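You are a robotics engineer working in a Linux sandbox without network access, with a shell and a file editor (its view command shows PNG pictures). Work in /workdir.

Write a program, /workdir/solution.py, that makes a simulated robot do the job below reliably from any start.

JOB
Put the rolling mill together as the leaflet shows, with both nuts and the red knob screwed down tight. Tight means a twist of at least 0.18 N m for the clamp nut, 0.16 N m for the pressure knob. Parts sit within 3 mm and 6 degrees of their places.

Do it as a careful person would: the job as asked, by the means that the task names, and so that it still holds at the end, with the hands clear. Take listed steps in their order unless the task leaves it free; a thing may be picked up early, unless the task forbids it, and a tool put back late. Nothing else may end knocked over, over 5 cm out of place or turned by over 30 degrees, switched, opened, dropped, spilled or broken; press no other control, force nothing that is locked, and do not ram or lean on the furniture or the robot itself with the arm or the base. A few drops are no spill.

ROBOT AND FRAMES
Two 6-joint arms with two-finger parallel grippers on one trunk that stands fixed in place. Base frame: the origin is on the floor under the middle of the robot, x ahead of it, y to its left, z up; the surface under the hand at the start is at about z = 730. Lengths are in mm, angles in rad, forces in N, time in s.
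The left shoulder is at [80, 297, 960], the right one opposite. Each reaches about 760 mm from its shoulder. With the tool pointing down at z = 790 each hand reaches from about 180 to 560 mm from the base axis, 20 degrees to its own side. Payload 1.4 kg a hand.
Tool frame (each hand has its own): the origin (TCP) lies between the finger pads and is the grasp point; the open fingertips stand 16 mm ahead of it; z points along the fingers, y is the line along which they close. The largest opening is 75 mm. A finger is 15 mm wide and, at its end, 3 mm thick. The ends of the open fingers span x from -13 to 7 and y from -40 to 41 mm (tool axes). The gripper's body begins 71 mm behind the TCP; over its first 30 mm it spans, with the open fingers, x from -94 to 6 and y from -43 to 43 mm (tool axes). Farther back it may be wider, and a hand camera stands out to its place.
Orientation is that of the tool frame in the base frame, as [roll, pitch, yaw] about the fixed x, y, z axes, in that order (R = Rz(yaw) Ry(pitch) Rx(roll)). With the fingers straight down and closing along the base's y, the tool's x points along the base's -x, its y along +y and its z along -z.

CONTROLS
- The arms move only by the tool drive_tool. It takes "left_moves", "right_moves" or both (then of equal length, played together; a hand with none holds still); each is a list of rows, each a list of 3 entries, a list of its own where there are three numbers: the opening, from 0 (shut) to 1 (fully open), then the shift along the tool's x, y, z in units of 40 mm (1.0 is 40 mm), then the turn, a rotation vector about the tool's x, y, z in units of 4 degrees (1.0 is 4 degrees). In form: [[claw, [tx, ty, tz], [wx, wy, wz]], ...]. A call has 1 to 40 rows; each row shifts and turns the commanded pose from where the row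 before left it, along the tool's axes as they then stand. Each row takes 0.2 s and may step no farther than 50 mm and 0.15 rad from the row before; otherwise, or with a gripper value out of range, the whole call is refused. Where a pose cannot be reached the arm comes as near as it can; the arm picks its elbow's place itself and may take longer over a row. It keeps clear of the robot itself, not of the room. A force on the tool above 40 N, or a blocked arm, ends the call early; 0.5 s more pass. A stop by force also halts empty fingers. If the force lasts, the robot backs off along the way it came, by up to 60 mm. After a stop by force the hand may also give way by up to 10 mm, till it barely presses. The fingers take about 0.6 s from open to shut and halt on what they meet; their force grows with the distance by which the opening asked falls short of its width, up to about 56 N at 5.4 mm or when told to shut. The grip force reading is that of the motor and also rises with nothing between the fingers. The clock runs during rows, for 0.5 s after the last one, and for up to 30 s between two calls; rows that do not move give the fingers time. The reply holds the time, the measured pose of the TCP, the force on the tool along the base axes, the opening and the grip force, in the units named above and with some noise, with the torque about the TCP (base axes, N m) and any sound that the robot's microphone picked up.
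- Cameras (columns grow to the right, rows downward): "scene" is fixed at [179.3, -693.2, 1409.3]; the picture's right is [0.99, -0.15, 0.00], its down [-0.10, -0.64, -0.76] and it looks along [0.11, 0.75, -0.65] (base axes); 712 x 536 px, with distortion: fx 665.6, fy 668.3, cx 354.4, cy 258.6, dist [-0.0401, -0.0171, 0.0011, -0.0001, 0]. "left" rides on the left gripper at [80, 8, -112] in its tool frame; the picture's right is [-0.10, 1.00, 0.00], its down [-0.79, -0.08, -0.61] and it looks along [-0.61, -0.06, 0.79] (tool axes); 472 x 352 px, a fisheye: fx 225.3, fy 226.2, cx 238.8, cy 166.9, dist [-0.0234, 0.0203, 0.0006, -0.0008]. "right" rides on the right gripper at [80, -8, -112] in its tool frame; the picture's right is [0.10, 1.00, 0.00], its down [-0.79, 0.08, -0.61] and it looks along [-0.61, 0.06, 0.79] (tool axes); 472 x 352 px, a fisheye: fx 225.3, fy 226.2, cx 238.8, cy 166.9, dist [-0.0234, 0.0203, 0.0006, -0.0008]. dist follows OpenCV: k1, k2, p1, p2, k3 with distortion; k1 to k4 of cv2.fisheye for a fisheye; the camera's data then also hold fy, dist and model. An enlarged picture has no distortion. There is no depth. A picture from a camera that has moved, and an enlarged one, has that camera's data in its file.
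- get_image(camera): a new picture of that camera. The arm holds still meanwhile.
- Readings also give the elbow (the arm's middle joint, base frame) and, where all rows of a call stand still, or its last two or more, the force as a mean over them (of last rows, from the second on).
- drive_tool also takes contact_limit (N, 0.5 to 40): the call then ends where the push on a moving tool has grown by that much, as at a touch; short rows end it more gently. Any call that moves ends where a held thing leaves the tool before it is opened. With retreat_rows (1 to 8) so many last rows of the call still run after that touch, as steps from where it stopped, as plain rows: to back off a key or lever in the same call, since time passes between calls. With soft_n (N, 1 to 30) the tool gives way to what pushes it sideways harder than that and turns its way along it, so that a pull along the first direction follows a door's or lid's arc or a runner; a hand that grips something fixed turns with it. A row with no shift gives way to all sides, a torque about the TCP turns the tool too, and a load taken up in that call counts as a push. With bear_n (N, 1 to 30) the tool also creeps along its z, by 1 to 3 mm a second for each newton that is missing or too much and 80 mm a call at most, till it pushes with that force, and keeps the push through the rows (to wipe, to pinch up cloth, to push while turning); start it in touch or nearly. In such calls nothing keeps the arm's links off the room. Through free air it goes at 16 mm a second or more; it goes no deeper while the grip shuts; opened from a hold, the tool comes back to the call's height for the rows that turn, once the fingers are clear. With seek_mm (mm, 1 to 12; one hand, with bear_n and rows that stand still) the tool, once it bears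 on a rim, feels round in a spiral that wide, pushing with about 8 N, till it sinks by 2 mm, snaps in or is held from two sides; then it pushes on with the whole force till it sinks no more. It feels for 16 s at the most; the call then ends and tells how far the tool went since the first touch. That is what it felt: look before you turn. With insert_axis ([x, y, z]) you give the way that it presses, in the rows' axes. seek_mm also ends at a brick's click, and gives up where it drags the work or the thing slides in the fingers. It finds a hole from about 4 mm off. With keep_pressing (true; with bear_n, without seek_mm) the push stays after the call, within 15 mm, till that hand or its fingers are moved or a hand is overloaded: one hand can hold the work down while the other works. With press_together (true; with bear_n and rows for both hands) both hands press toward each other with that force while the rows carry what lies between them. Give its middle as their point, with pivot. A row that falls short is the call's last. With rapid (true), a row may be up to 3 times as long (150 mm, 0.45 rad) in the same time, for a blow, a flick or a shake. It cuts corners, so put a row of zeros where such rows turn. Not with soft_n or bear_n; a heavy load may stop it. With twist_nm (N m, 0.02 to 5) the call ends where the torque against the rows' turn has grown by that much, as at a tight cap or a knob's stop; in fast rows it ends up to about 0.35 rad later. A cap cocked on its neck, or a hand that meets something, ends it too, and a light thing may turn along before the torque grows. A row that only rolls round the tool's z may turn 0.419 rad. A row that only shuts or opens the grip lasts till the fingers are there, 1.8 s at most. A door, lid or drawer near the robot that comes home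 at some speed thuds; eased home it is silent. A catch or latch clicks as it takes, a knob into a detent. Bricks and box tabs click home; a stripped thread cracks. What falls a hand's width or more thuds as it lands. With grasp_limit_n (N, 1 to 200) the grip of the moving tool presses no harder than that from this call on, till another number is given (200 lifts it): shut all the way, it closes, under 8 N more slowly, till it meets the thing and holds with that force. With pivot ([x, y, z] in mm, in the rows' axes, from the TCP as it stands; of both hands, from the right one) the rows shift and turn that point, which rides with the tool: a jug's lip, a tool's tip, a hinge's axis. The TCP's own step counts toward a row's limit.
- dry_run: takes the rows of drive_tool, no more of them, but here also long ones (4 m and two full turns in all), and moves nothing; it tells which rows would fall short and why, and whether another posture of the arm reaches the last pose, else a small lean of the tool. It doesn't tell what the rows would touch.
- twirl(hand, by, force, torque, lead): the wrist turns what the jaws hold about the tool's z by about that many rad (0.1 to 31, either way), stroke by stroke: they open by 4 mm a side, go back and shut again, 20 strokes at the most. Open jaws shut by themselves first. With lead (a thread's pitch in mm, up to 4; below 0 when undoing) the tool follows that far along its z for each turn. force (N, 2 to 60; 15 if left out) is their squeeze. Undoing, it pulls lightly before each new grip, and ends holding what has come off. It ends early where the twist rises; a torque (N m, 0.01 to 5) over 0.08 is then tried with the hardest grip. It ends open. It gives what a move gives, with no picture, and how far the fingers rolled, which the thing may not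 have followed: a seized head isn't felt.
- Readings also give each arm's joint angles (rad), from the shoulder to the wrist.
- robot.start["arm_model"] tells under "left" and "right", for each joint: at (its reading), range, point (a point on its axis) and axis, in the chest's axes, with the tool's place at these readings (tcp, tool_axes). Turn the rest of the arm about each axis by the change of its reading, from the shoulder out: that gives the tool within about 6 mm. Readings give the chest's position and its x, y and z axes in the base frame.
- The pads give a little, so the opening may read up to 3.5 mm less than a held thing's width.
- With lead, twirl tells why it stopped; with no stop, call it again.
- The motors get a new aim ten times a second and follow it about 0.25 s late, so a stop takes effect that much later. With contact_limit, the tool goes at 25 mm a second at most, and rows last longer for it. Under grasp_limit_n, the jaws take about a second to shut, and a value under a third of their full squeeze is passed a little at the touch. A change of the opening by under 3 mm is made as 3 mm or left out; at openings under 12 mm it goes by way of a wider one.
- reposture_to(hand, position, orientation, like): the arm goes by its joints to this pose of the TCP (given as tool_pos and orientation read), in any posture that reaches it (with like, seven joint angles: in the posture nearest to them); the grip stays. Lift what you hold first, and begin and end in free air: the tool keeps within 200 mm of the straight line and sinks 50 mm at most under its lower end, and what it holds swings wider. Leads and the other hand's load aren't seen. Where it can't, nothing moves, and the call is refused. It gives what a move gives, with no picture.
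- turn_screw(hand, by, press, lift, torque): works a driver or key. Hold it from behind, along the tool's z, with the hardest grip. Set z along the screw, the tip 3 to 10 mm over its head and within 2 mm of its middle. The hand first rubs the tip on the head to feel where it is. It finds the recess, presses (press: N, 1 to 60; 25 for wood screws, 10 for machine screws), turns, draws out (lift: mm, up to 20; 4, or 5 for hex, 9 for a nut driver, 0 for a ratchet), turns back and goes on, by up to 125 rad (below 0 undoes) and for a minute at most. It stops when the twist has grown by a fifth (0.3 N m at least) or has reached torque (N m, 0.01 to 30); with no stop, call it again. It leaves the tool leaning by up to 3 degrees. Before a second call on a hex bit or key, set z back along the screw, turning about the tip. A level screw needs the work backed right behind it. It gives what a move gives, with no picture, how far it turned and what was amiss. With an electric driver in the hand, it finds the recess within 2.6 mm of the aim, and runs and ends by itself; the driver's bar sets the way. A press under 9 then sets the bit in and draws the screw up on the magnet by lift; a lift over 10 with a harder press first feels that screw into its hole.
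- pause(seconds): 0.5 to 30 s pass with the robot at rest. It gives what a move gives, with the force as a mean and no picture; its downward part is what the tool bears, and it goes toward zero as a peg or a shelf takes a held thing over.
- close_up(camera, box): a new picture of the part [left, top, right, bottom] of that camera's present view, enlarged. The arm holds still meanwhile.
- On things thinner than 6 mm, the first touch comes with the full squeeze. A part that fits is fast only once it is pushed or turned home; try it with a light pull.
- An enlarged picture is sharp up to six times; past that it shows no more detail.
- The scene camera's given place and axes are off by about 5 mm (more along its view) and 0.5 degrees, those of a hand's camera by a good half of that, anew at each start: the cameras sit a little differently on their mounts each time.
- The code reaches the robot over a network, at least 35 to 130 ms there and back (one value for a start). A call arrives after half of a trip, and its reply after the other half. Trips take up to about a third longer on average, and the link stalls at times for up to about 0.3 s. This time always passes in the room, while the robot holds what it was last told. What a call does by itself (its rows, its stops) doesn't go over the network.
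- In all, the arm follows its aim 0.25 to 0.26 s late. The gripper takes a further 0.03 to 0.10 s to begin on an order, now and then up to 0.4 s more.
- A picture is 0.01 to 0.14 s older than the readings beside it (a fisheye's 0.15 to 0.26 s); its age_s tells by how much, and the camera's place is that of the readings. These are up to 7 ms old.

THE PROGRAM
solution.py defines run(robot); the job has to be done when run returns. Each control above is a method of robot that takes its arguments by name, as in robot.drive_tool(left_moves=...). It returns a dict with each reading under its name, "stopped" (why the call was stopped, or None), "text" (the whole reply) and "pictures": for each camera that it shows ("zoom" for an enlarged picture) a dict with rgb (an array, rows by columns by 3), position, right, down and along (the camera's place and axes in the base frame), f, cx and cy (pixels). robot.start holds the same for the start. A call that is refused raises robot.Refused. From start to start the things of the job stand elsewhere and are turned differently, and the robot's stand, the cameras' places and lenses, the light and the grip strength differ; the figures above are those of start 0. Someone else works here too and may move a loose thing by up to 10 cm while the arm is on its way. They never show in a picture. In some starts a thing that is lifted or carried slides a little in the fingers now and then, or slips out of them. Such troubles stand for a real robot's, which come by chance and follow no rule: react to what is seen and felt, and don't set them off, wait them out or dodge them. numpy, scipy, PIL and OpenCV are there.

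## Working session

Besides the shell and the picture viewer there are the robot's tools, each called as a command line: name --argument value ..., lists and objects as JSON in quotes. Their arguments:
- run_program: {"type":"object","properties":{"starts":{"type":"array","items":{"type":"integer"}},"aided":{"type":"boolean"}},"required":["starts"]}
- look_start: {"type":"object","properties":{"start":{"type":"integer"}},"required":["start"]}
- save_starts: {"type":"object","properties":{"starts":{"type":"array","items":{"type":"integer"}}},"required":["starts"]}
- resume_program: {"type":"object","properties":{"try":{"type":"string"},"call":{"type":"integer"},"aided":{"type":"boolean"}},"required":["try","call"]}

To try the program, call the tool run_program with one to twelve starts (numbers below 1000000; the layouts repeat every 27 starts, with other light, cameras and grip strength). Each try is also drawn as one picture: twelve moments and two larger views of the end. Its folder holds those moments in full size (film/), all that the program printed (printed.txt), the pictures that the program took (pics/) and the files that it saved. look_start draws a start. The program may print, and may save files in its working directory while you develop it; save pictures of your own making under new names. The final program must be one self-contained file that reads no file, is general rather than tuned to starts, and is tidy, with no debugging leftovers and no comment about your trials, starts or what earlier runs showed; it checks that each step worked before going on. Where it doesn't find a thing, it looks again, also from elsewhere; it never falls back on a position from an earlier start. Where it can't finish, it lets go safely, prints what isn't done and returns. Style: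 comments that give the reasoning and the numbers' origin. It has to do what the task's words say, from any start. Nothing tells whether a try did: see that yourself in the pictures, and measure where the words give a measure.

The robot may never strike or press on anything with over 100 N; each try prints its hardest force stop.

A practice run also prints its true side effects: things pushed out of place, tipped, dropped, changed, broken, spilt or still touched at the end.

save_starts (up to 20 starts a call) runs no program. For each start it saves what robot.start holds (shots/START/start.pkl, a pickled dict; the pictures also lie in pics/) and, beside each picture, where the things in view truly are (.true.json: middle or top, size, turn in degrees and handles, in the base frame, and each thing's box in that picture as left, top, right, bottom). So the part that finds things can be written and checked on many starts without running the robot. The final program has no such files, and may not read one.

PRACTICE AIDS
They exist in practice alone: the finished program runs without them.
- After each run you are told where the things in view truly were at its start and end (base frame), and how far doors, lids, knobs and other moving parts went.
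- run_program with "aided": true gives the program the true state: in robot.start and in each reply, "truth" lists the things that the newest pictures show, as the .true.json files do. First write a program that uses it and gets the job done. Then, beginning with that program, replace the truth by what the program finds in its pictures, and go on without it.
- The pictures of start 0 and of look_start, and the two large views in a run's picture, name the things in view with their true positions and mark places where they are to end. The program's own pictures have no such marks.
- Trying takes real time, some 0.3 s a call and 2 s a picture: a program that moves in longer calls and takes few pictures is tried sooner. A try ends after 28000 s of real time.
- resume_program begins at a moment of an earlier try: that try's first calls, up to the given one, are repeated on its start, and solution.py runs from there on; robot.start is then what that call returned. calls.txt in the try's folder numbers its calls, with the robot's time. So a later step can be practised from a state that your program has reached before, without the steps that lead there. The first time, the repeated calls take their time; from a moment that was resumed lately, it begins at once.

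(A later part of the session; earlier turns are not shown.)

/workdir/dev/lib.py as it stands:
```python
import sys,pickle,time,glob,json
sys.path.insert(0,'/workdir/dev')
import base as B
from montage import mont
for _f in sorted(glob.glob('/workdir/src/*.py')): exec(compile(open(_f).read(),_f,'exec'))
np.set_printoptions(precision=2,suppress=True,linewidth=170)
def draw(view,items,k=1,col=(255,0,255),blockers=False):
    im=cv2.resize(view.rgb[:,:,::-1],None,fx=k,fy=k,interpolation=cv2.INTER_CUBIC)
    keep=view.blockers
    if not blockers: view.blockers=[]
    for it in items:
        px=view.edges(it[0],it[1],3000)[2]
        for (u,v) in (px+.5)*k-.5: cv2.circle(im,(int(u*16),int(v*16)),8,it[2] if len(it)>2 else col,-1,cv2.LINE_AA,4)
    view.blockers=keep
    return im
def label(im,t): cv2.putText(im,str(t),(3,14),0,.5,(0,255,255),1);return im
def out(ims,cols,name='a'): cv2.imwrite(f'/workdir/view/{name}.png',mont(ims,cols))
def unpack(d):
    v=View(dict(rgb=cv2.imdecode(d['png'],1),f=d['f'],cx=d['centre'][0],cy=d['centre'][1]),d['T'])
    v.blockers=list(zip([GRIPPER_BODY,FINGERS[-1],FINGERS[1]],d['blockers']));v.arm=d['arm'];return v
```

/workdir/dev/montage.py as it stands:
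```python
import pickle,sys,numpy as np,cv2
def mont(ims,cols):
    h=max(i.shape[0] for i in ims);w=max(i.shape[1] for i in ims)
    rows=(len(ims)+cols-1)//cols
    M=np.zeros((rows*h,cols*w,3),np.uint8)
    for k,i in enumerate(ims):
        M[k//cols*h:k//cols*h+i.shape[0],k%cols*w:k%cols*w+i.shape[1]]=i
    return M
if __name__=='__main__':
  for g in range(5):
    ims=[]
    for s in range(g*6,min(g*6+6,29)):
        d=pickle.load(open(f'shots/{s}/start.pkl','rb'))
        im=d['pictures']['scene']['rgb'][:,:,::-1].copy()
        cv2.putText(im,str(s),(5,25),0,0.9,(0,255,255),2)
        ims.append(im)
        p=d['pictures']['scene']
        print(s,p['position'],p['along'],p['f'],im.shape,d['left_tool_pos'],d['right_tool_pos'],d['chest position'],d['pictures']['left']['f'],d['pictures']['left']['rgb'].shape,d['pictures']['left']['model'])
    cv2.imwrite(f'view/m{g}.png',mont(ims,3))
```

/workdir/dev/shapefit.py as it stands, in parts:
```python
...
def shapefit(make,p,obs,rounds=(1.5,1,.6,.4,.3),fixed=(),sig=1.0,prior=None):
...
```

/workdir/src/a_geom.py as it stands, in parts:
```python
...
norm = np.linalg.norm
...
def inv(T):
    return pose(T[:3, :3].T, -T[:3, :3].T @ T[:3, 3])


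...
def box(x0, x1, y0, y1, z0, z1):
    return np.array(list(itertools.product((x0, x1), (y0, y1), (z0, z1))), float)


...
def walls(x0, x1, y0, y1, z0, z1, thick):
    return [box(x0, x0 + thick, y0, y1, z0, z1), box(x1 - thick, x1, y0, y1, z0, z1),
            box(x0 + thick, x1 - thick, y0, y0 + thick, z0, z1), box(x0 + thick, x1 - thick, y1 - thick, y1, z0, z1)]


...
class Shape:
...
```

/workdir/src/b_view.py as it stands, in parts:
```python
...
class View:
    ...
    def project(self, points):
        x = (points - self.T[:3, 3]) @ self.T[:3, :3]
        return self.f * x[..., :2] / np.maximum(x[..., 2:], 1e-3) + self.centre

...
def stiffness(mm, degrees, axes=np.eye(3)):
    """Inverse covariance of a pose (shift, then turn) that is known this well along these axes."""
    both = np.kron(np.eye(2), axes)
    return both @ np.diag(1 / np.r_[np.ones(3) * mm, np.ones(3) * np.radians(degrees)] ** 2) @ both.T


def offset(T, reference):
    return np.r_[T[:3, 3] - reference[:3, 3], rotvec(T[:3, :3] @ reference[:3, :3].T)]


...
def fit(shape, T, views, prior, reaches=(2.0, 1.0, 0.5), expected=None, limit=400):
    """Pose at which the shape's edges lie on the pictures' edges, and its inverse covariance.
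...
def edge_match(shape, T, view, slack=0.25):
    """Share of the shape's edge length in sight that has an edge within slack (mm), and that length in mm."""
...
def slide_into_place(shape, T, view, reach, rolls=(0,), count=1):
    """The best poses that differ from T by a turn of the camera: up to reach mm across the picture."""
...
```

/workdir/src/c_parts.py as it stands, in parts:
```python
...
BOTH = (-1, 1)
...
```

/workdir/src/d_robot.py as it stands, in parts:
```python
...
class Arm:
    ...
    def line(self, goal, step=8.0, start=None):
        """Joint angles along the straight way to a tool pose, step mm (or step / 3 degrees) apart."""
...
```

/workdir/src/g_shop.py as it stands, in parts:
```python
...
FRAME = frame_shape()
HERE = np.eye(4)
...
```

run_program --starts '[3,8,9,14,16,17,18,21]' --aided true

```text
start 3: the program ran to its end; ended at 192 s after 88 calls; force stops 0; side effects: none; picture: runs/015_start3/film.png
truly, at the start (base frame, mm): short bearing block middle [453.0, 463.0, 748.0], turned -124.0 degrees; short bearing block middle [657.0, 456.0, 739.0], turned 96.0 degrees; tall bearing block middle [275.0, 345.0, 751.0], turned 29.0 degrees; tall bearing block middle [648.0, 303.0, 747.0], turned -24.0 degrees; plain roller middle [371.0, 527.0, 752.0], turned -87.0 degrees; dimpled roller middle [541.0, 551.0, 747.0], turned -175.0 degrees; pressure yoke middle [339.0, -63.0, 752.0], turned -90.0 degrees; bridge plate middle [416.0, -63.0, 752.0], turned -90.0 degrees; steel gear middle [532.0, 213.0, 756.0], turned 21.0 degrees; steel gear middle [328.0, 81.0, 756.0], turned 13.0 degrees; gear guard middle [463.0, 34.0, 789.0], turned -15.0 degrees; hand wheel middle [525.0, 355.0, 752.0], turned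 -18.0 degrees; feed rest middle [449.0, 284.0, 770.0], turned 154.0 degrees; clamp nut middle [288.0, -44.0, 741.0], turned 83.0 degrees; clamp nut middle [413.0, 40.0, 746.0], turned -116.0 degrees; pressure knob middle [617.0, -120.0, 748.0], turned -27.0 degrees
truly, at the end (base frame, mm): short bearing block middle [453.0, 463.0, 748.0], turned -124.0 degrees; short bearing block middle [657.0, 456.0, 739.0], turned 96.0 degrees; tall bearing block middle [275.0, 345.0, 751.0], turned 29.0 degrees; tall bearing block middle [648.0, 303.0, 747.0], turned -24.0 degrees; plain roller middle [371.0, 527.0, 752.0], turned -87.0 degrees; dimpled roller middle [541.0, 551.0, 747.0], turned -175.0 degrees; pressure yoke middle [339.0, -63.0, 752.0], turned -90.0 degrees; bridge plate middle [416.0, -63.0, 752.0], turned -90.0 degrees; steel gear middle [532.0, 213.0, 756.0], turned 21.0 degrees; steel gear middle [328.0, 81.0, 756.0], turned 13.0 degrees; gear guard middle [463.0, 34.0, 789.0], turned -15.0 degrees; hand wheel middle [525.0, 355.0, 752.0], turned -18.0 degrees; feed rest middle [449.0, 284.0, 770.0], turned 154.0 degrees; clamp nut middle [288.0, -44.0, 741.0], turned 83.0 degrees; clamp nut middle [413.0, 40.0, 746.0], turned -116.0 degrees; pressure knob middle [617.0, -120.0, 748.0], turned -27.0 degrees

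start 8: the program ran to its end; ended at 183 s after 87 calls; force stops 0; side effects: none; picture: runs/015_start8/film.png
truly, at the start (base frame, mm): short bearing block middle [416.0, 447.0, 739.0], turned -114.0 degrees; short bearing block middle [320.0, 143.0, 748.0], turned 171.0 degrees; tall bearing block middle [653.0, 307.0, 747.0], turned 59.0 degrees; tall bearing block middle [442.0, 189.0, 756.0], turned -174.0 degrees; plain roller middle [558.0, 95.0, 756.0], turned -73.0 degrees; dimpled roller middle [359.0, 356.0, 756.0], turned 146.0 degrees; pressure yoke middle [329.0, -101.0, 752.0], turned -60.0 degrees; bridge plate middle [416.0, -163.0, 752.0], turned -90.0 degrees; steel gear middle [444.0, -55.0, 756.0], turned -114.0 degrees; steel gear middle [548.0, -222.0, 756.0], turned 2.0 degrees; gear guard middle [519.0, -326.0, 780.0], turned -162.0 degrees; hand wheel middle [594.0, 460.0, 740.0], turned 10.0 degrees; feed rest middle [566.0, 319.0, 770.0], turned -123.0 degrees; clamp nut middle [639.0, -159.0, 737.0], turned -174.0 degrees; clamp nut middle [620.0, -218.0, 742.0], turned -87.0 degrees; pressure knob middle [605.0, -293.0, 743.0], turned -123.0 degrees
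truly, at the end (base frame, mm): short bearing block middle [416.0, 447.0, 739.0], turned -114.0 degrees; short bearing block middle [320.0, 143.0, 748.0], turned 171.0 degrees; tall bearing block middle [653.0, 307.0, 747.0], turned 59.0 degrees; tall bearing block middle [442.0, 189.0, 756.0], turned -174.0 degrees; plain roller middle [558.0, 95.0, 756.0], turned -73.0 degrees; dimpled roller middle [359.0, 356.0, 756.0], turned 146.0 degrees; pressure yoke middle [329.0, -101.0, 752.0], turned -60.0 degrees; bridge plate middle [416.0, -163.0, 752.0], turned -90.0 degrees; steel gear middle [444.0, -55.0, 756.0], turned -114.0 degrees; steel gear middle [548.0, -222.0, 756.0], turned 2.0 degrees; gear guard middle [519.0, -326.0, 780.0], turned -162.0 degrees; hand wheel middle [594.0, 460.0, 740.0], turned 10.0 degrees; feed rest middle [566.0, 319.0, 770.0], turned -123.0 degrees; clamp nut middle [639.0, -159.0, 737.0], turned -174.0 degrees; clamp nut middle [620.0, -218.0, 742.0], turned -87.0 degrees; pressure knob middle [605.0, -293.0, 743.0], turned -123.0 degrees

start 9: the program ran to its end; ended at 182 s after 86 calls; force stops 0; side effects: none; picture: runs/015_start9/film.png
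truly, at the start (base frame, mm): short bearing block middle [360.0, 389.0, 748.0], turned -27.0 degrees; short bearing block middle [307.0, -58.0, 748.0], turned 159.0 degrees; tall bearing block middle [583.0, 278.0, 742.0], turned -41.0 degrees; tall bearing block middle [459.0, 373.0, 756.0], turned 123.0 degrees; plain roller middle [382.0, 246.0, 756.0], turned 40.0 degrees; dimpled roller middle [277.0, 50.0, 756.0], turned 87.0 degrees; pressure yoke middle [272.0, -208.0, 752.0], turned 94.0 degrees; bridge plate middle [366.0, -163.0, 752.0], turned -90.0 degrees; steel gear middle [247.0, -95.0, 756.0], turned -26.0 degrees; steel gear middle [475.0, 10.0, 756.0], turned -1.0 degrees; gear guard middle [548.0, -14.0, 753.0], turned 124.0 degrees; hand wheel middle [550.0, 462.0, 740.0], turned 100.0 degrees; feed rest middle [405.0, -60.0, 770.0], turned -171.0 degrees; clamp nut middle [477.0, -70.0, 747.0], turned 110.0 degrees; clamp nut middle [515.0, 189.0, 746.0], turned -19.0 degrees; pressure knob middle [516.0, -296.0, 743.0], turned 46.0 degrees
truly, at the end (base frame, mm): short bearing block middle [360.0, 389.0, 748.0], turned -27.0 degrees; short bearing block middle [307.0, -58.0, 748.0], turned 159.0 degrees; tall bearing block middle [583.0, 278.0, 742.0], turned -41.0 degrees; tall bearing block middle [459.0, 373.0, 756.0], turned 123.0 degrees; plain roller middle [382.0, 246.0, 756.0], turned 40.0 degrees; dimpled roller middle [277.0, 50.0, 756.0], turned 87.0 degrees; pressure yoke middle [272.0, -208.0, 752.0], turned 94.0 degrees; bridge plate middle [366.0, -163.0, 752.0], turned -90.0 degrees; steel gear middle [247.0, -95.0, 756.0], turned -26.0 degrees; steel gear middle [475.0, 10.0, 756.0], turned -1.0 degrees; gear guard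 middle [548.0, -14.0, 753.0], turned 124.0 degrees; hand wheel middle [550.0, 462.0, 740.0], turned 100.0 degrees; feed rest middle [405.0, -60.0, 770.0], turned -171.0 degrees; clamp nut middle [477.0, -70.0, 747.0], turned 110.0 degrees; clamp nut middle [515.0, 189.0, 746.0], turned -19.0 degrees; pressure knob middle [516.0, -296.0, 743.0], turned 46.0 degrees

start 14: the program ran to its end; ended at 186 s after 85 calls; force stops 0; side effects: none; picture: runs/015_start14/film.png
truly, at the start (base frame, mm): short bearing block middle [510.0, 300.0, 748.0], turned -18.0 degrees; short bearing block middle [604.0, 258.0, 748.0], turned 110.0 degrees; tall bearing block middle [589.0, 74.0, 756.0], turned -171.0 degrees; tall bearing block middle [451.0, 97.0, 756.0], turned 83.0 degrees; plain roller middle [393.0, 207.0, 756.0], turned -90.0 degrees; dimpled roller middle [548.0, 177.0, 756.0], turned 149.0 degrees; pressure yoke middle [389.0, -263.0, 752.0], turned -90.0 degrees; bridge plate middle [466.0, -263.0, 752.0], turned -90.0 degrees; steel gear middle [397.0, -21.0, 756.0], turned -120.0 degrees; steel gear middle [330.0, -236.0, 747.0], turned 66.0 degrees; gear guard middle [735.0, -379.0, 749.0], turned -8.0 degrees; hand wheel middle [615.0, -86.0, 749.0], turned -12.0 degrees; feed rest middle [476.0, -160.0, 770.0], turned -129.0 degrees; clamp nut middle [664.0, -196.0, 741.0], turned 131.0 degrees; clamp nut middle [373.0, -176.0, 746.0], turned 65.0 degrees; pressure knob middle [662.0, -244.0, 748.0], turned -12.0 degrees
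truly, at the end (base frame, mm): short bearing block middle [510.0, 300.0, 748.0], turned -18.0 degrees; short bearing block middle [604.0, 258.0, 748.0], turned 110.0 degrees; tall bearing block middle [589.0, 74.0, 756.0], turned -171.0 degrees; tall bearing block middle [451.0, 97.0, 756.0], turned 83.0 degrees; plain roller middle [393.0, 207.0, 756.0], turned -90.0 degrees; dimpled roller middle [548.0, 177.0, 756.0], turned 149.0 degrees; pressure yoke middle [389.0, -263.0, 752.0], turned -90.0 degrees; bridge plate middle [466.0, -263.0, 752.0], turned -90.0 degrees; steel gear middle [397.0, -21.0, 756.0], turned -120.0 degrees; steel gear middle [330.0, -236.0, 747.0], turned 66.0 degrees; gear guard middle [735.0, -379.0, 749.0], turned -8.0 degrees; hand wheel middle [615.0, -86.0, 749.0], turned -12.0 degrees; feed rest middle [476.0, -160.0, 770.0], turned -129.0 degrees; clamp nut middle [664.0, -196.0, 741.0], turned 131.0 degrees; clamp nut middle [373.0, -176.0, 746.0], turned 65.0 degrees; pressure knob middle [662.0, -244.0, 748.0], turned -12.0 degrees

start 16: the program ran to its end; ended at 193 s after 87 calls; force stops 0; side effects: none; picture: runs/015_start16/film.png
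truly, at the start (base frame, mm): short bearing block middle [469.0, 433.0, 742.0], turned 91.0 degrees; short bearing block middle [627.0, 414.0, 746.0], turned 155.0 degrees; tall bearing block middle [545.0, 212.0, 756.0], turned -16.0 degrees; tall bearing block middle [318.0, 346.0, 742.0], turned -11.0 degrees; plain roller middle [376.0, 220.0, 756.0], turned 86.0 degrees; dimpled roller middle [461.0, 296.0, 756.0], turned -90.0 degrees; pressure yoke middle [360.0, -133.0, 752.0], turned 59.0 degrees; bridge plate middle [466.0, -163.0, 752.0], turned -90.0 degrees; steel gear middle [350.0, -223.0, 756.0], turned -41.0 degrees; steel gear middle [594.0, 38.0, 756.0], turned 18.0 degrees; gear guard middle [689.0, -3.0, 780.0], turned -172.0 degrees; hand wheel middle [531.0, 351.0, 749.0], turned -2.0 degrees; feed rest middle [358.0, 65.0, 770.0], turned -43.0 degrees; clamp nut middle [559.0, -219.0, 746.0], turned -170.0 degrees; clamp nut middle [589.0, 148.0, 746.0], turned -149.0 degrees; pressure knob middle [543.0, -286.0, 746.0], turned -90.0 degrees
truly, at the end (base frame, mm): short bearing block middle [469.0, 433.0, 742.0], turned 91.0 degrees; short bearing block middle [627.0, 414.0, 746.0], turned 155.0 degrees; tall bearing block middle [545.0, 212.0, 756.0], turned -16.0 degrees; tall bearing block middle [318.0, 346.0, 742.0], turned -11.0 degrees; plain roller middle [376.0, 220.0, 756.0], turned 86.0 degrees; dimpled roller middle [461.0, 296.0, 756.0], turned -90.0 degrees; pressure yoke middle [360.0, -133.0, 752.0], turned 59.0 degrees; bridge plate middle [466.0, -163.0, 752.0], turned -90.0 degrees; steel gear middle [350.0, -223.0, 756.0], turned -41.0 degrees; steel gear middle [594.0, 38.0, 756.0], turned 18.0 degrees; gear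 guard middle [689.0, -3.0, 780.0], turned -172.0 degrees; hand wheel middle [531.0, 351.0, 749.0], turned -2.0 degrees; feed rest middle [358.0, 65.0, 770.0], turned -43.0 degrees; clamp nut middle [559.0, -219.0, 746.0], turned -170.0 degrees; clamp nut middle [589.0, 148.0, 746.0], turned -149.0 degrees; pressure knob middle [543.0, -286.0, 746.0], turned -90.0 degrees

start 17: the program ran to its end; ended at 188 s after 87 calls; force stops 0; side effects: none; picture: runs/015_start17/film.png
truly, at the start (base frame, mm): short bearing block middle [399.0, 383.0, 748.0], turned 19.0 degrees; short bearing block middle [541.0, -15.0, 748.0], turned 6.0 degrees; tall bearing block middle [631.0, 323.0, 747.0], turned 147.0 degrees; tall bearing block middle [457.0, 231.0, 756.0], turned -133.0 degrees; plain roller middle [262.0, 360.0, 756.0], turned 110.0 degrees; dimpled roller middle [380.0, 262.0, 756.0], turned 92.0 degrees; pressure yoke middle [267.0, -237.0, 748.0], turned -138.0 degrees; bridge plate middle [366.0, -163.0, 752.0], turned -90.0 degrees; steel gear middle [252.0, -52.0, 756.0], turned 48.0 degrees; steel gear middle [571.0, 71.0, 747.0], turned 173.0 degrees; gear guard middle [387.0, -154.0, 771.0], turned -160.0 degrees; hand wheel middle [627.0, 431.0, 740.0], turned -50.0 degrees; feed rest middle [554.0, 297.0, 770.0], turned -4.0 degrees; clamp nut middle [575.0, -196.0, 737.0], turned 67.0 degrees; clamp nut middle [306.0, -134.0, 746.0], turned -173.0 degrees; pressure knob middle [568.0, -101.0, 746.0], turned -112.0 degrees
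truly, at the end (base frame, mm): short bearing block middle [399.0, 383.0, 748.0], turned 19.0 degrees; short bearing block middle [541.0, -15.0, 748.0], turned 6.0 degrees; tall bearing block middle [631.0, 323.0, 747.0], turned 147.0 degrees; tall bearing block middle [457.0, 231.0, 756.0], turned -133.0 degrees; plain roller middle [262.0, 360.0, 756.0], turned 110.0 degrees; dimpled roller middle [380.0, 262.0, 756.0], turned 92.0 degrees; pressure yoke middle [267.0, -237.0, 748.0], turned -138.0 degrees; bridge plate middle [366.0, -163.0, 752.0], turned -90.0 degrees; steel gear middle [252.0, -52.0, 756.0], turned 48.0 degrees; steel gear middle [571.0, 71.0, 747.0], turned 173.0 degrees; gear guard middle [387.0, -154.0, 771.0], turned -160.0 degrees; hand wheel middle [627.0, 431.0, 740.0], turned -50.0 degrees; feed rest middle [554.0, 297.0, 770.0], turned -4.0 degrees; clamp nut middle [575.0, -196.0, 737.0], turned 67.0 degrees; clamp nut middle [306.0, -134.0, 746.0], turned -173.0 degrees; pressure knob middle [568.0, -101.0, 746.0], turned -112.0 degrees

start 18: the program ran to its end; ended at 178 s after 86 calls; force stops 0; side effects: none; picture: runs/015_start18/film.png
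truly, at the start (base frame, mm): short bearing block middle [486.0, 317.0, 748.0], turned -90.0 degrees; short bearing block middle [353.0, -88.0, 748.0], turned 95.0 degrees; tall bearing block middle [650.0, 237.0, 747.0], turned 117.0 degrees; tall bearing block middle [652.0, 299.0, 747.0], turned -178.0 degrees; plain roller middle [343.0, 257.0, 756.0], turned -90.0 degrees; dimpled roller middle [411.0, 275.0, 756.0], turned -90.0 degrees; pressure yoke middle [319.0, -190.0, 752.0], turned 103.0 degrees; bridge plate middle [416.0, -213.0, 752.0], turned -90.0 degrees; steel gear middle [647.0, 187.0, 737.0], turned -158.0 degrees; steel gear middle [338.0, 80.0, 756.0], turned -163.0 degrees; gear guard middle [512.0, -371.0, 744.0], turned 62.0 degrees; hand wheel middle [620.0, 11.0, 742.0], turned 180.0 degrees; feed rest middle [540.0, 10.0, 770.0], turned 80.0 degrees; clamp nut middle [592.0, 73.0, 746.0], turned -93.0 degrees; clamp nut middle [346.0, -42.0, 746.0], turned -23.0 degrees; pressure knob middle [501.0, -101.0, 753.0], turned -111.0 degrees
truly, at the end (base frame, mm): short bearing block middle [486.0, 317.0, 748.0], turned -90.0 degrees; short bearing block middle [353.0, -88.0, 748.0], turned 95.0 degrees; tall bearing block middle [650.0, 237.0, 747.0], turned 117.0 degrees; tall bearing block middle [652.0, 299.0, 747.0], turned -178.0 degrees; plain roller middle [343.0, 257.0, 756.0], turned -90.0 degrees; dimpled roller middle [411.0, 275.0, 756.0], turned -90.0 degrees; pressure yoke middle [319.0, -190.0, 752.0], turned 103.0 degrees; bridge plate middle [416.0, -213.0, 752.0], turned -90.0 degrees; steel gear middle [647.0, 187.0, 737.0], turned -158.0 degrees; steel gear middle [338.0, 80.0, 756.0], turned -163.0 degrees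; gear guard middle [512.0, -371.0, 744.0], turned 62.0 degrees; hand wheel middle [620.0, 11.0, 742.0], turned 180.0 degrees; feed rest middle [540.0, 10.0, 770.0], turned 80.0 degrees; clamp nut middle [592.0, 73.0, 746.0], turned -93.0 degrees; clamp nut middle [346.0, -42.0, 746.0], turned -23.0 degrees; pressure knob middle [501.0, -101.0, 753.0], turned -111.0 degrees

start 21: the program ran to its end; ended at 179 s after 87 calls; force stops 0; side effects: none; picture: runs/015_start21/film.png
truly, at the start (base frame, mm): short bearing block middle [435.0, 378.0, 748.0], turned 98.0 degrees; short bearing block middle [392.0, -77.0, 748.0], turned -2.0 degrees; tall bearing block middle [526.0, 121.0, 756.0], turned -121.0 degrees; tall bearing block middle [466.0, 293.0, 756.0], turned -9.0 degrees; plain roller middle [552.0, 465.0, 747.0], turned -11.0 degrees; dimpled roller middle [316.0, 216.0, 756.0], turned 22.0 degrees; pressure yoke middle [289.0, -163.0, 752.0], turned -90.0 degrees; bridge plate middle [366.0, -163.0, 752.0], turned -90.0 degrees; steel gear middle [230.0, -124.0, 747.0], turned 1.0 degrees; steel gear middle [577.0, -51.0, 747.0], turned -63.0 degrees; gear guard middle [444.0, -38.0, 789.0], turned -84.0 degrees; hand wheel middle [269.0, 385.0, 749.0], turned 6.0 degrees; feed rest middle [255.0, 103.0, 770.0], turned -88.0 degrees; clamp nut middle [615.0, -277.0, 737.0], turned 50.0 degrees; clamp nut middle [287.0, -295.0, 737.0], turned 68.0 degrees; pressure knob middle [496.0, -142.0, 752.0], turned 46.0 degrees
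truly, at the end (base frame, mm): short bearing block middle [435.0, 378.0, 748.0], turned 98.0 degrees; short bearing block middle [392.0, -77.0, 748.0], turned -2.0 degrees; tall bearing block middle [526.0, 121.0, 756.0], turned -121.0 degrees; tall bearing block middle [466.0, 293.0, 756.0], turned -9.0 degrees; plain roller middle [552.0, 465.0, 747.0], turned -11.0 degrees; dimpled roller middle [316.0, 216.0, 756.0], turned 22.0 degrees; pressure yoke middle [289.0, -163.0, 752.0], turned -90.0 degrees; bridge plate middle [366.0, -163.0, 752.0], turned -90.0 degrees; steel gear middle [230.0, -124.0, 747.0], turned 1.0 degrees; steel gear middle [577.0, -51.0, 747.0], turned -63.0 degrees; gear guard middle [444.0, -38.0, 789.0], turned -84.0 degrees; hand wheel middle [269.0, 385.0, 749.0], turned 6.0 degrees; feed rest middle [255.0, 103.0, 770.0], turned -88.0 degrees; clamp nut middle [615.0, -277.0, 737.0], turned 50.0 degrees; clamp nut middle [287.0, -295.0, 737.0], turned 68.0 degrees; pressure knob middle [496.0, -142.0, 752.0], turned 46.0 degrees
```

```bash
cd /workdir && cat runs/015*/cal.txt; cat runs/015*/printed.txt
```

```text
left off [  0.1 -11.5   4.4 -51.  -20.  -22.2] frame [512.4 -21.2 742.5] mount [ 2.3 -2.9 -3.3 -0.3  0.7 -0.1] rms [0.9 1.1 0.7 0.5 0.5 0.3]
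right off [  0.9  11.5   0.6 -37.    2.  -63.7] frame [508.2 -11.  734.6] mount [ 1.5  1.7 -1.2  0.   0.5 -0. ] rms [1.1 1.8 0.9 0.5 0.4 0.4]
left off [ -0.1  -3.8   1.1  -4.8  18.6 -36.5] frame [506.5  87.  741. ] mount [ 4.4 -1.8 -2.1  0.2  0.6 -0.1] rms [0.7 1.  0.9 0.6 0.5 0.4]
right off [ -0.1   3.7   6.6  49.    3.8 -25.5] frame [490.2  87.2 738.5] mount [ 0.   4.   1.6 -0.3  0.1  0. ] rms [0.8 1.  0.8 0.3 0.3 0.2]
left off [  0.5  -5.5   1.8   3.5  -0.9 -69.8] frame [401.   85.3 741. ] mount [ 1.1 -1.   2.8  0.3  0.4 -0.5] rms [1.1 0.9 0.7 0.3 0.2 0.3]
right off [  0.4   8.4   4.8  27.6 -13.4 -42.9] frame [394.   86.1 738.7] mount [-2.   1.8  1.7 -0.1  0.2  0.2] rms [0.6 0.7 0.9 0.1 0.4 0.4]
left off [ -0.2 -13.2  20.9 -37.2   4.1 -11.2] frame [457.   33.1 739.3] mount [ 3.6 -1.5 -0.6 -0.   0.3 -0.1] rms [1.  1.1 0.5 0.3 0.5 0.4]
right off [-0.5  0.5 10.7 74.6 13.1 39.8] frame [430.6  35.8 738.9] mount [ 2.7 -0.5 -2.4  0.2  0.4  0.1] rms [1.7 1.4 0.9 0.5 0.5 0.4]
left off [ -0.8  -8.2   7.1 -28.1   9.4   9. ] frame [407.3  82.8 739.9] mount [-1.5 -0.2  2.8  0.   0.4 -0.4] rms [0.7 0.8 0.6 0.3 0.3 0.4]
right off [  0.3   1.    1.6 -78.1  12.3  52.9] frame [419.8  86.1 737.7] mount [-2.   3.   1.  -0.1  0.1  0.2] rms [1.1 1.1 0.7 0.3 0.2 0.3]
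left off [  0.1   2.7   8.4   9.8 -19.2   6.5] frame [446.3 179.1 737. ] mount [-1.4 -0.8 -2.1  0.1  0.2 -0.4] rms [1.4 0.5 1.1 0.4 0.4 0.3]
right off [ -1.1   0.2   7.7 -12.5  35.2  57.5] frame [448.6 190.8 742.6] mount [ 0.3  2.  -0.3 -0.   0.5  0.2] rms [0.7 0.8 0.8 0.2 0.5 0.4]
left off [ 0.4  1.7  6.4 58.7  3.  11. ] frame [436.2  81.8 740.7] mount [ 5.7 -0.1 -2.2  0.1  0.5 -0.3] rms [1.4 1.  0.6 0.5 0.5 0.3]
right off [-1.6 -1.1 -1.6 30.1  5.6 25.3] frame [443.3  85.7 743.9] mount [ 1.7 -1.7  0.1  0.1  0.8  0.1] rms [1.4 0.7 0.8 0.6 0.6 0.3]
left off [-0.4  7.2  2.7 14.1  9.9 34.3] frame [397.2  83.1 736.3] mount [ 0.1 -3.7  5.2 -0.2  0.3  0.1] rms [1.1 1.  1.  0.3 0.3 0.5]
right off [ -0.2  -1.4  -3.  -45.3  -7.4   2.2] frame [414.2  83.7 739.2] mount [-3.   0.6  1.3  0.2  0.5  0.1] rms [0.4 0.6 0.9 0.3 0.4 0.2]
```

```bash
cd /workdir/dev && cat >> lib.py <<'E'
def survey(s,run='01[45]'):
    S=pickle.load(open(glob.glob(f'/workdir/runs/{run}_start{s}/survey.pkl')[-1],'rb'));return [unpack(d) for d in S['views']]
E
python - <<'E'
from lib import *
xs,ys=np.arange(180,-180,-.4),np.arange(360,-370,-.4)
G=np.stack(np.meshgrid(xs,ys,indexing='ij'),-1);P=np.c_[G.reshape(-1,2),np.full(G.size//2,4.)]
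L=[]
for s in (3,8,9,14,17,21,16):
    best=np.full(len(P),1e9);im=np.zeros((len(P),3),np.uint8)
    for v in survey(s):
        uv=v.project(P);d=norm(uv-236,axis=1)+.3*norm(P[:,:2]-v.T[:2,3],axis=1);ok=(abs(uv-236).max(1)<230)&(d<best)
        w=cv2.remap(v.rgb[:,:,::-1].copy(),*[uv[:,k].reshape(G.shape[:2]).astype(np.float32) for k in (0,1)],1).reshape(-1,3);im[ok]=w[ok];best[ok]=d[ok]
    L.append(im)
im=np.median(L,0).reshape(*G.shape[:2],3).astype(np.uint8)
for x in range(-160,180,20): cv2.line(im,(0,int((180-x)/.4)),(10,int((180-x)/.4)),(0,255,255));cv2.putText(im,str(x),(12,int((180-x)/.4)+4),0,.4,(0,0,255))
for y in range(-360,360,20): cv2.line(im,(int((360-y)/.4),0),(int((360-y)/.4),10),(0,255,255));cv2.putText(im,str(y),(int((360-y)/.4)-14,22),0,.4,(0,0,255))
cv2.imwrite('../view/a.png',im)
E
```

```text
(no output)
```

View /workdir/view/a.png

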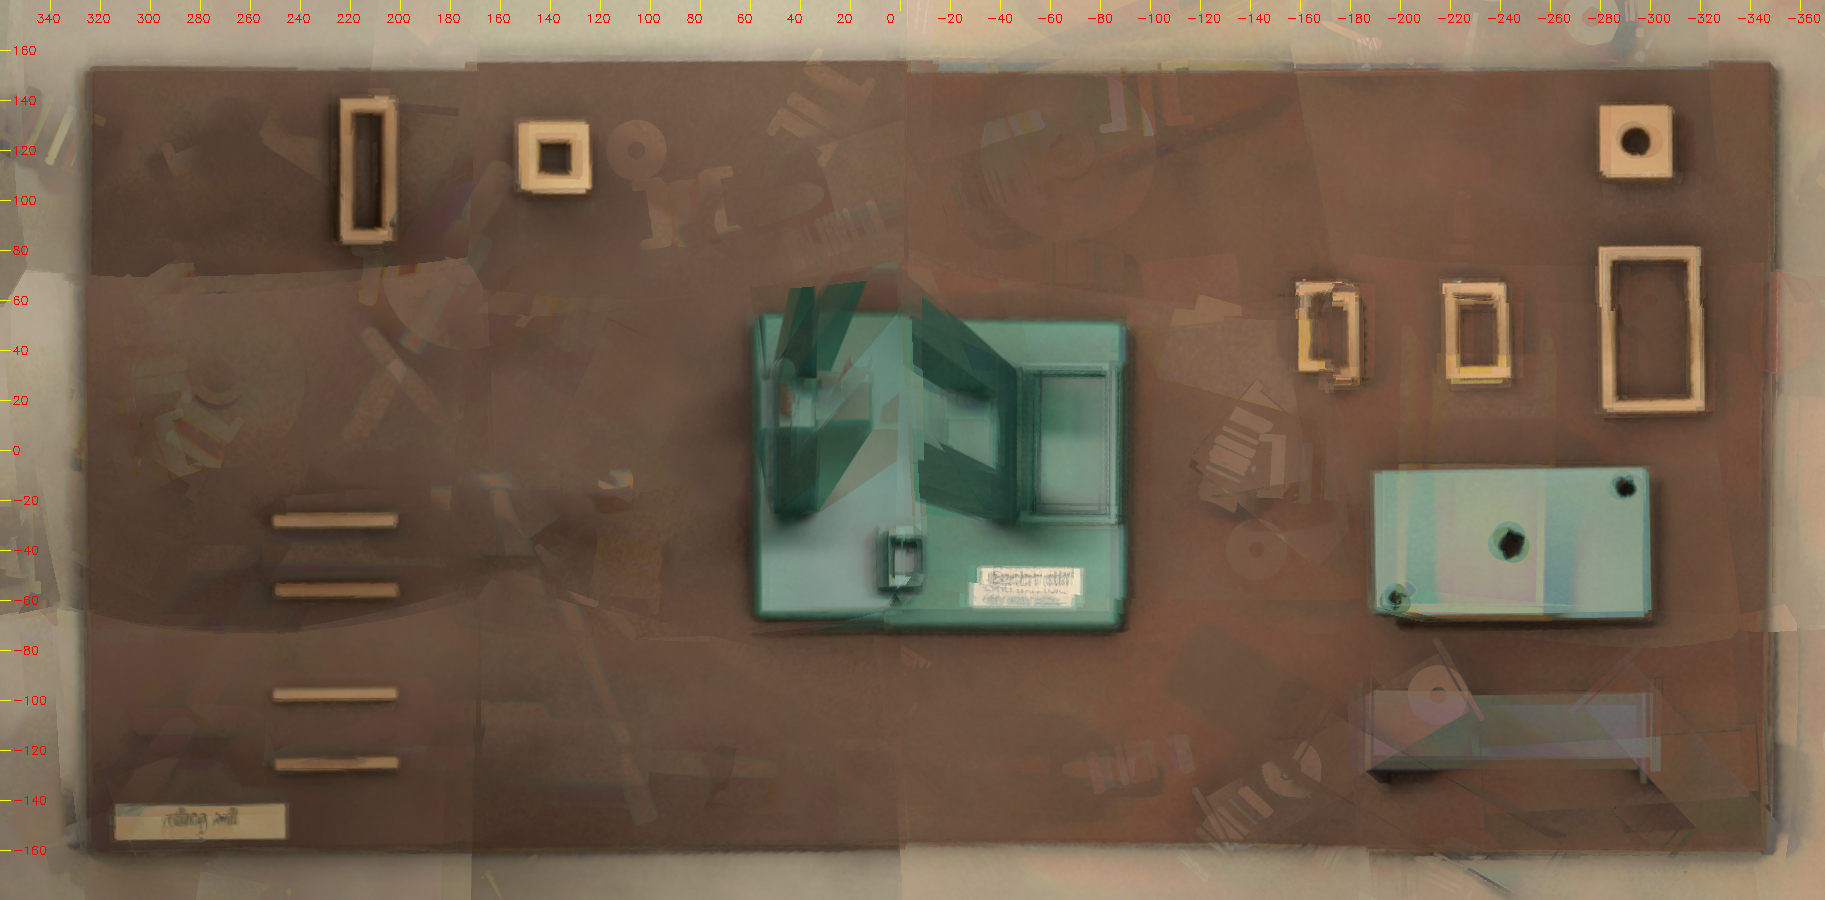

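```bash
cd /workdir/dev && cat > matfit.py <<'E'
from lib import *
import shapefit as SF
def mat(p):
    P=[box(p['x0'],p['x1'],p['y0'],p['y1'],-9,0)]
    for c in (p['r1'],p['r2']):
        for s in BOTH: P.append(box(c+s*p['ri'],c+s*p['ro'],p['ry0'],p['ry1'],0,p['rh']))
    for k,n in (('w','w'),('f','f'),('g','g'),('g','h'),('u','u')):
        x,y=p[k+'x'],p[n+'y'];P+=walls(x-p[k+'a'],x+p[k+'a'],y-p[k+'b'],y+p[k+'b'],0,p[k+'z'],p[k+'t'])
    P.append(box(p['kx']-p['ka'],p['kx']+p['ka'],p['ky']-p['ka'],p['ky']+p['ka'],0,p['kz']))
    lab=np.array([[p['l0'],p['l2'],0],[p['l1'],p['l2'],0],[p['l1'],p['l3'],0],[p['l0'],p['l3'],0]])
    return Shape(P+FRAME.pieces,[(lab,Z)],step=4)
P0=dict(x0=-160,x1=154,y0=-349,y1=325,r1=-42,r2=-111.5,ri=11.5,ro=16.5,ry0=201,ry1=251,rh=4,wx=112,wy=212.5,wa=29,wb=11.5,wz=6,wt=5,fx=117,fy=138,fa=14,fb=14,fz=12,ft=7.5,
 gx=47,gy=-171,hy=-231,ga=19.5,gb=12.5,gz=4,gt=5,ux=48,uy=-300,ua=32.5,ub=20.5,uz=5,ut=5,kx=122,ky=-294,ka=14.3,kz=13,l0=-156,l1=-142,l2=245,l3=314)
sh=mat(P0);obs=[]
for s in (3,9,17,21,0):
    for v in survey(s):
        if edge_match(sh,HERE,v)[1]<900: continue
        T=slide_into_place(sh,HERE,v,8,rolls=(-1,0,1))[0];T,_=fit(sh,T,[v],stiffness(4,.6),(3,2,1.5),expected=HERE,limit=1500)
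        obs.append(dict(v=v,T=T,T0=HERE))
print(len(obs))
p,sh=SF.shapefit(mat,P0,obs,rounds=(3,3,2,1.5,1,.8),sig=3,prior=stiffness(4,.6))
e=np.array([offset(inv(o['T'])@o['v'].T,o['v'].T) for o in obs]);print(e.mean(0)*[1,1,1,57,57,57],e.std(0)*[1,1,1,57,57,57])
out([draw(o['v'],[(sh,o['T'])],k=1.3,blockers=True) for o in obs[1:40:7]],3)
E
time OMP_NUM_THREADS=1 OPENBLAS_NUM_THREADS=1 python matfit.py
```

```text
25
x0=-158.03 x1=154.75 y0=-351.26(±0.28) y1=324.98(±0.21) r1=-43.32(±0.11) r2=-111.16 ri=12.10 ro=15.88 ry0=197.84(±0.23) ry1=249.57(±0.30) rh=8.07(±0.24) wx=112.75(±0.22) wy=213.00(±0.15) wa=29.12(±0.17) wb=11.17(±0.11) wz=6.89(±0.27) wt=5.48(±0.15) fx=112.40(±0.17) fy=137.85(±0.13) fa=13.69(±0.12) fb=13.69(±0.12) fz=15.53(±0.28) ft=7.50(±0.18) gx=48.77(±0.12) gy=-172.08 hy=-232.01(±0.14) ga=20.48 gb=12.71 gz=4.34(±0.26) gt=4.62 ux=51.83(±0.34) uy=-301.99(±0.22) ua=32.94(±0.21) ub=20.74(±0.19) uz=1.92(±1.00) ut=5.27(±0.21) kx=123.00(±0.76) ky=-297.09(±0.50) ka=14.25(±0.37) kz=13.16(±1.81) l0=-154.96(±0.22) l1=-140.97(±0.20) l2=243.17(±0.26) l3=315.19(±0.41)
match [0.61 0.69 0.54 0.65 0.6  0.71 0.6  0.66 0.68 0.6  0.67 0.58 0.71 0.55 0.65 0.58 0.73 0.62 0.6  0.61 0.71 0.67 0.6  0.53 0.66]
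[-0.26 -0.48  1.54  0.08 -0.08 -0.1 ] [2.1  1.88 2.12 0.34 0.34 0.44]
real	0m50.448s
user	0m50.221s
sys	0m0.332s
```

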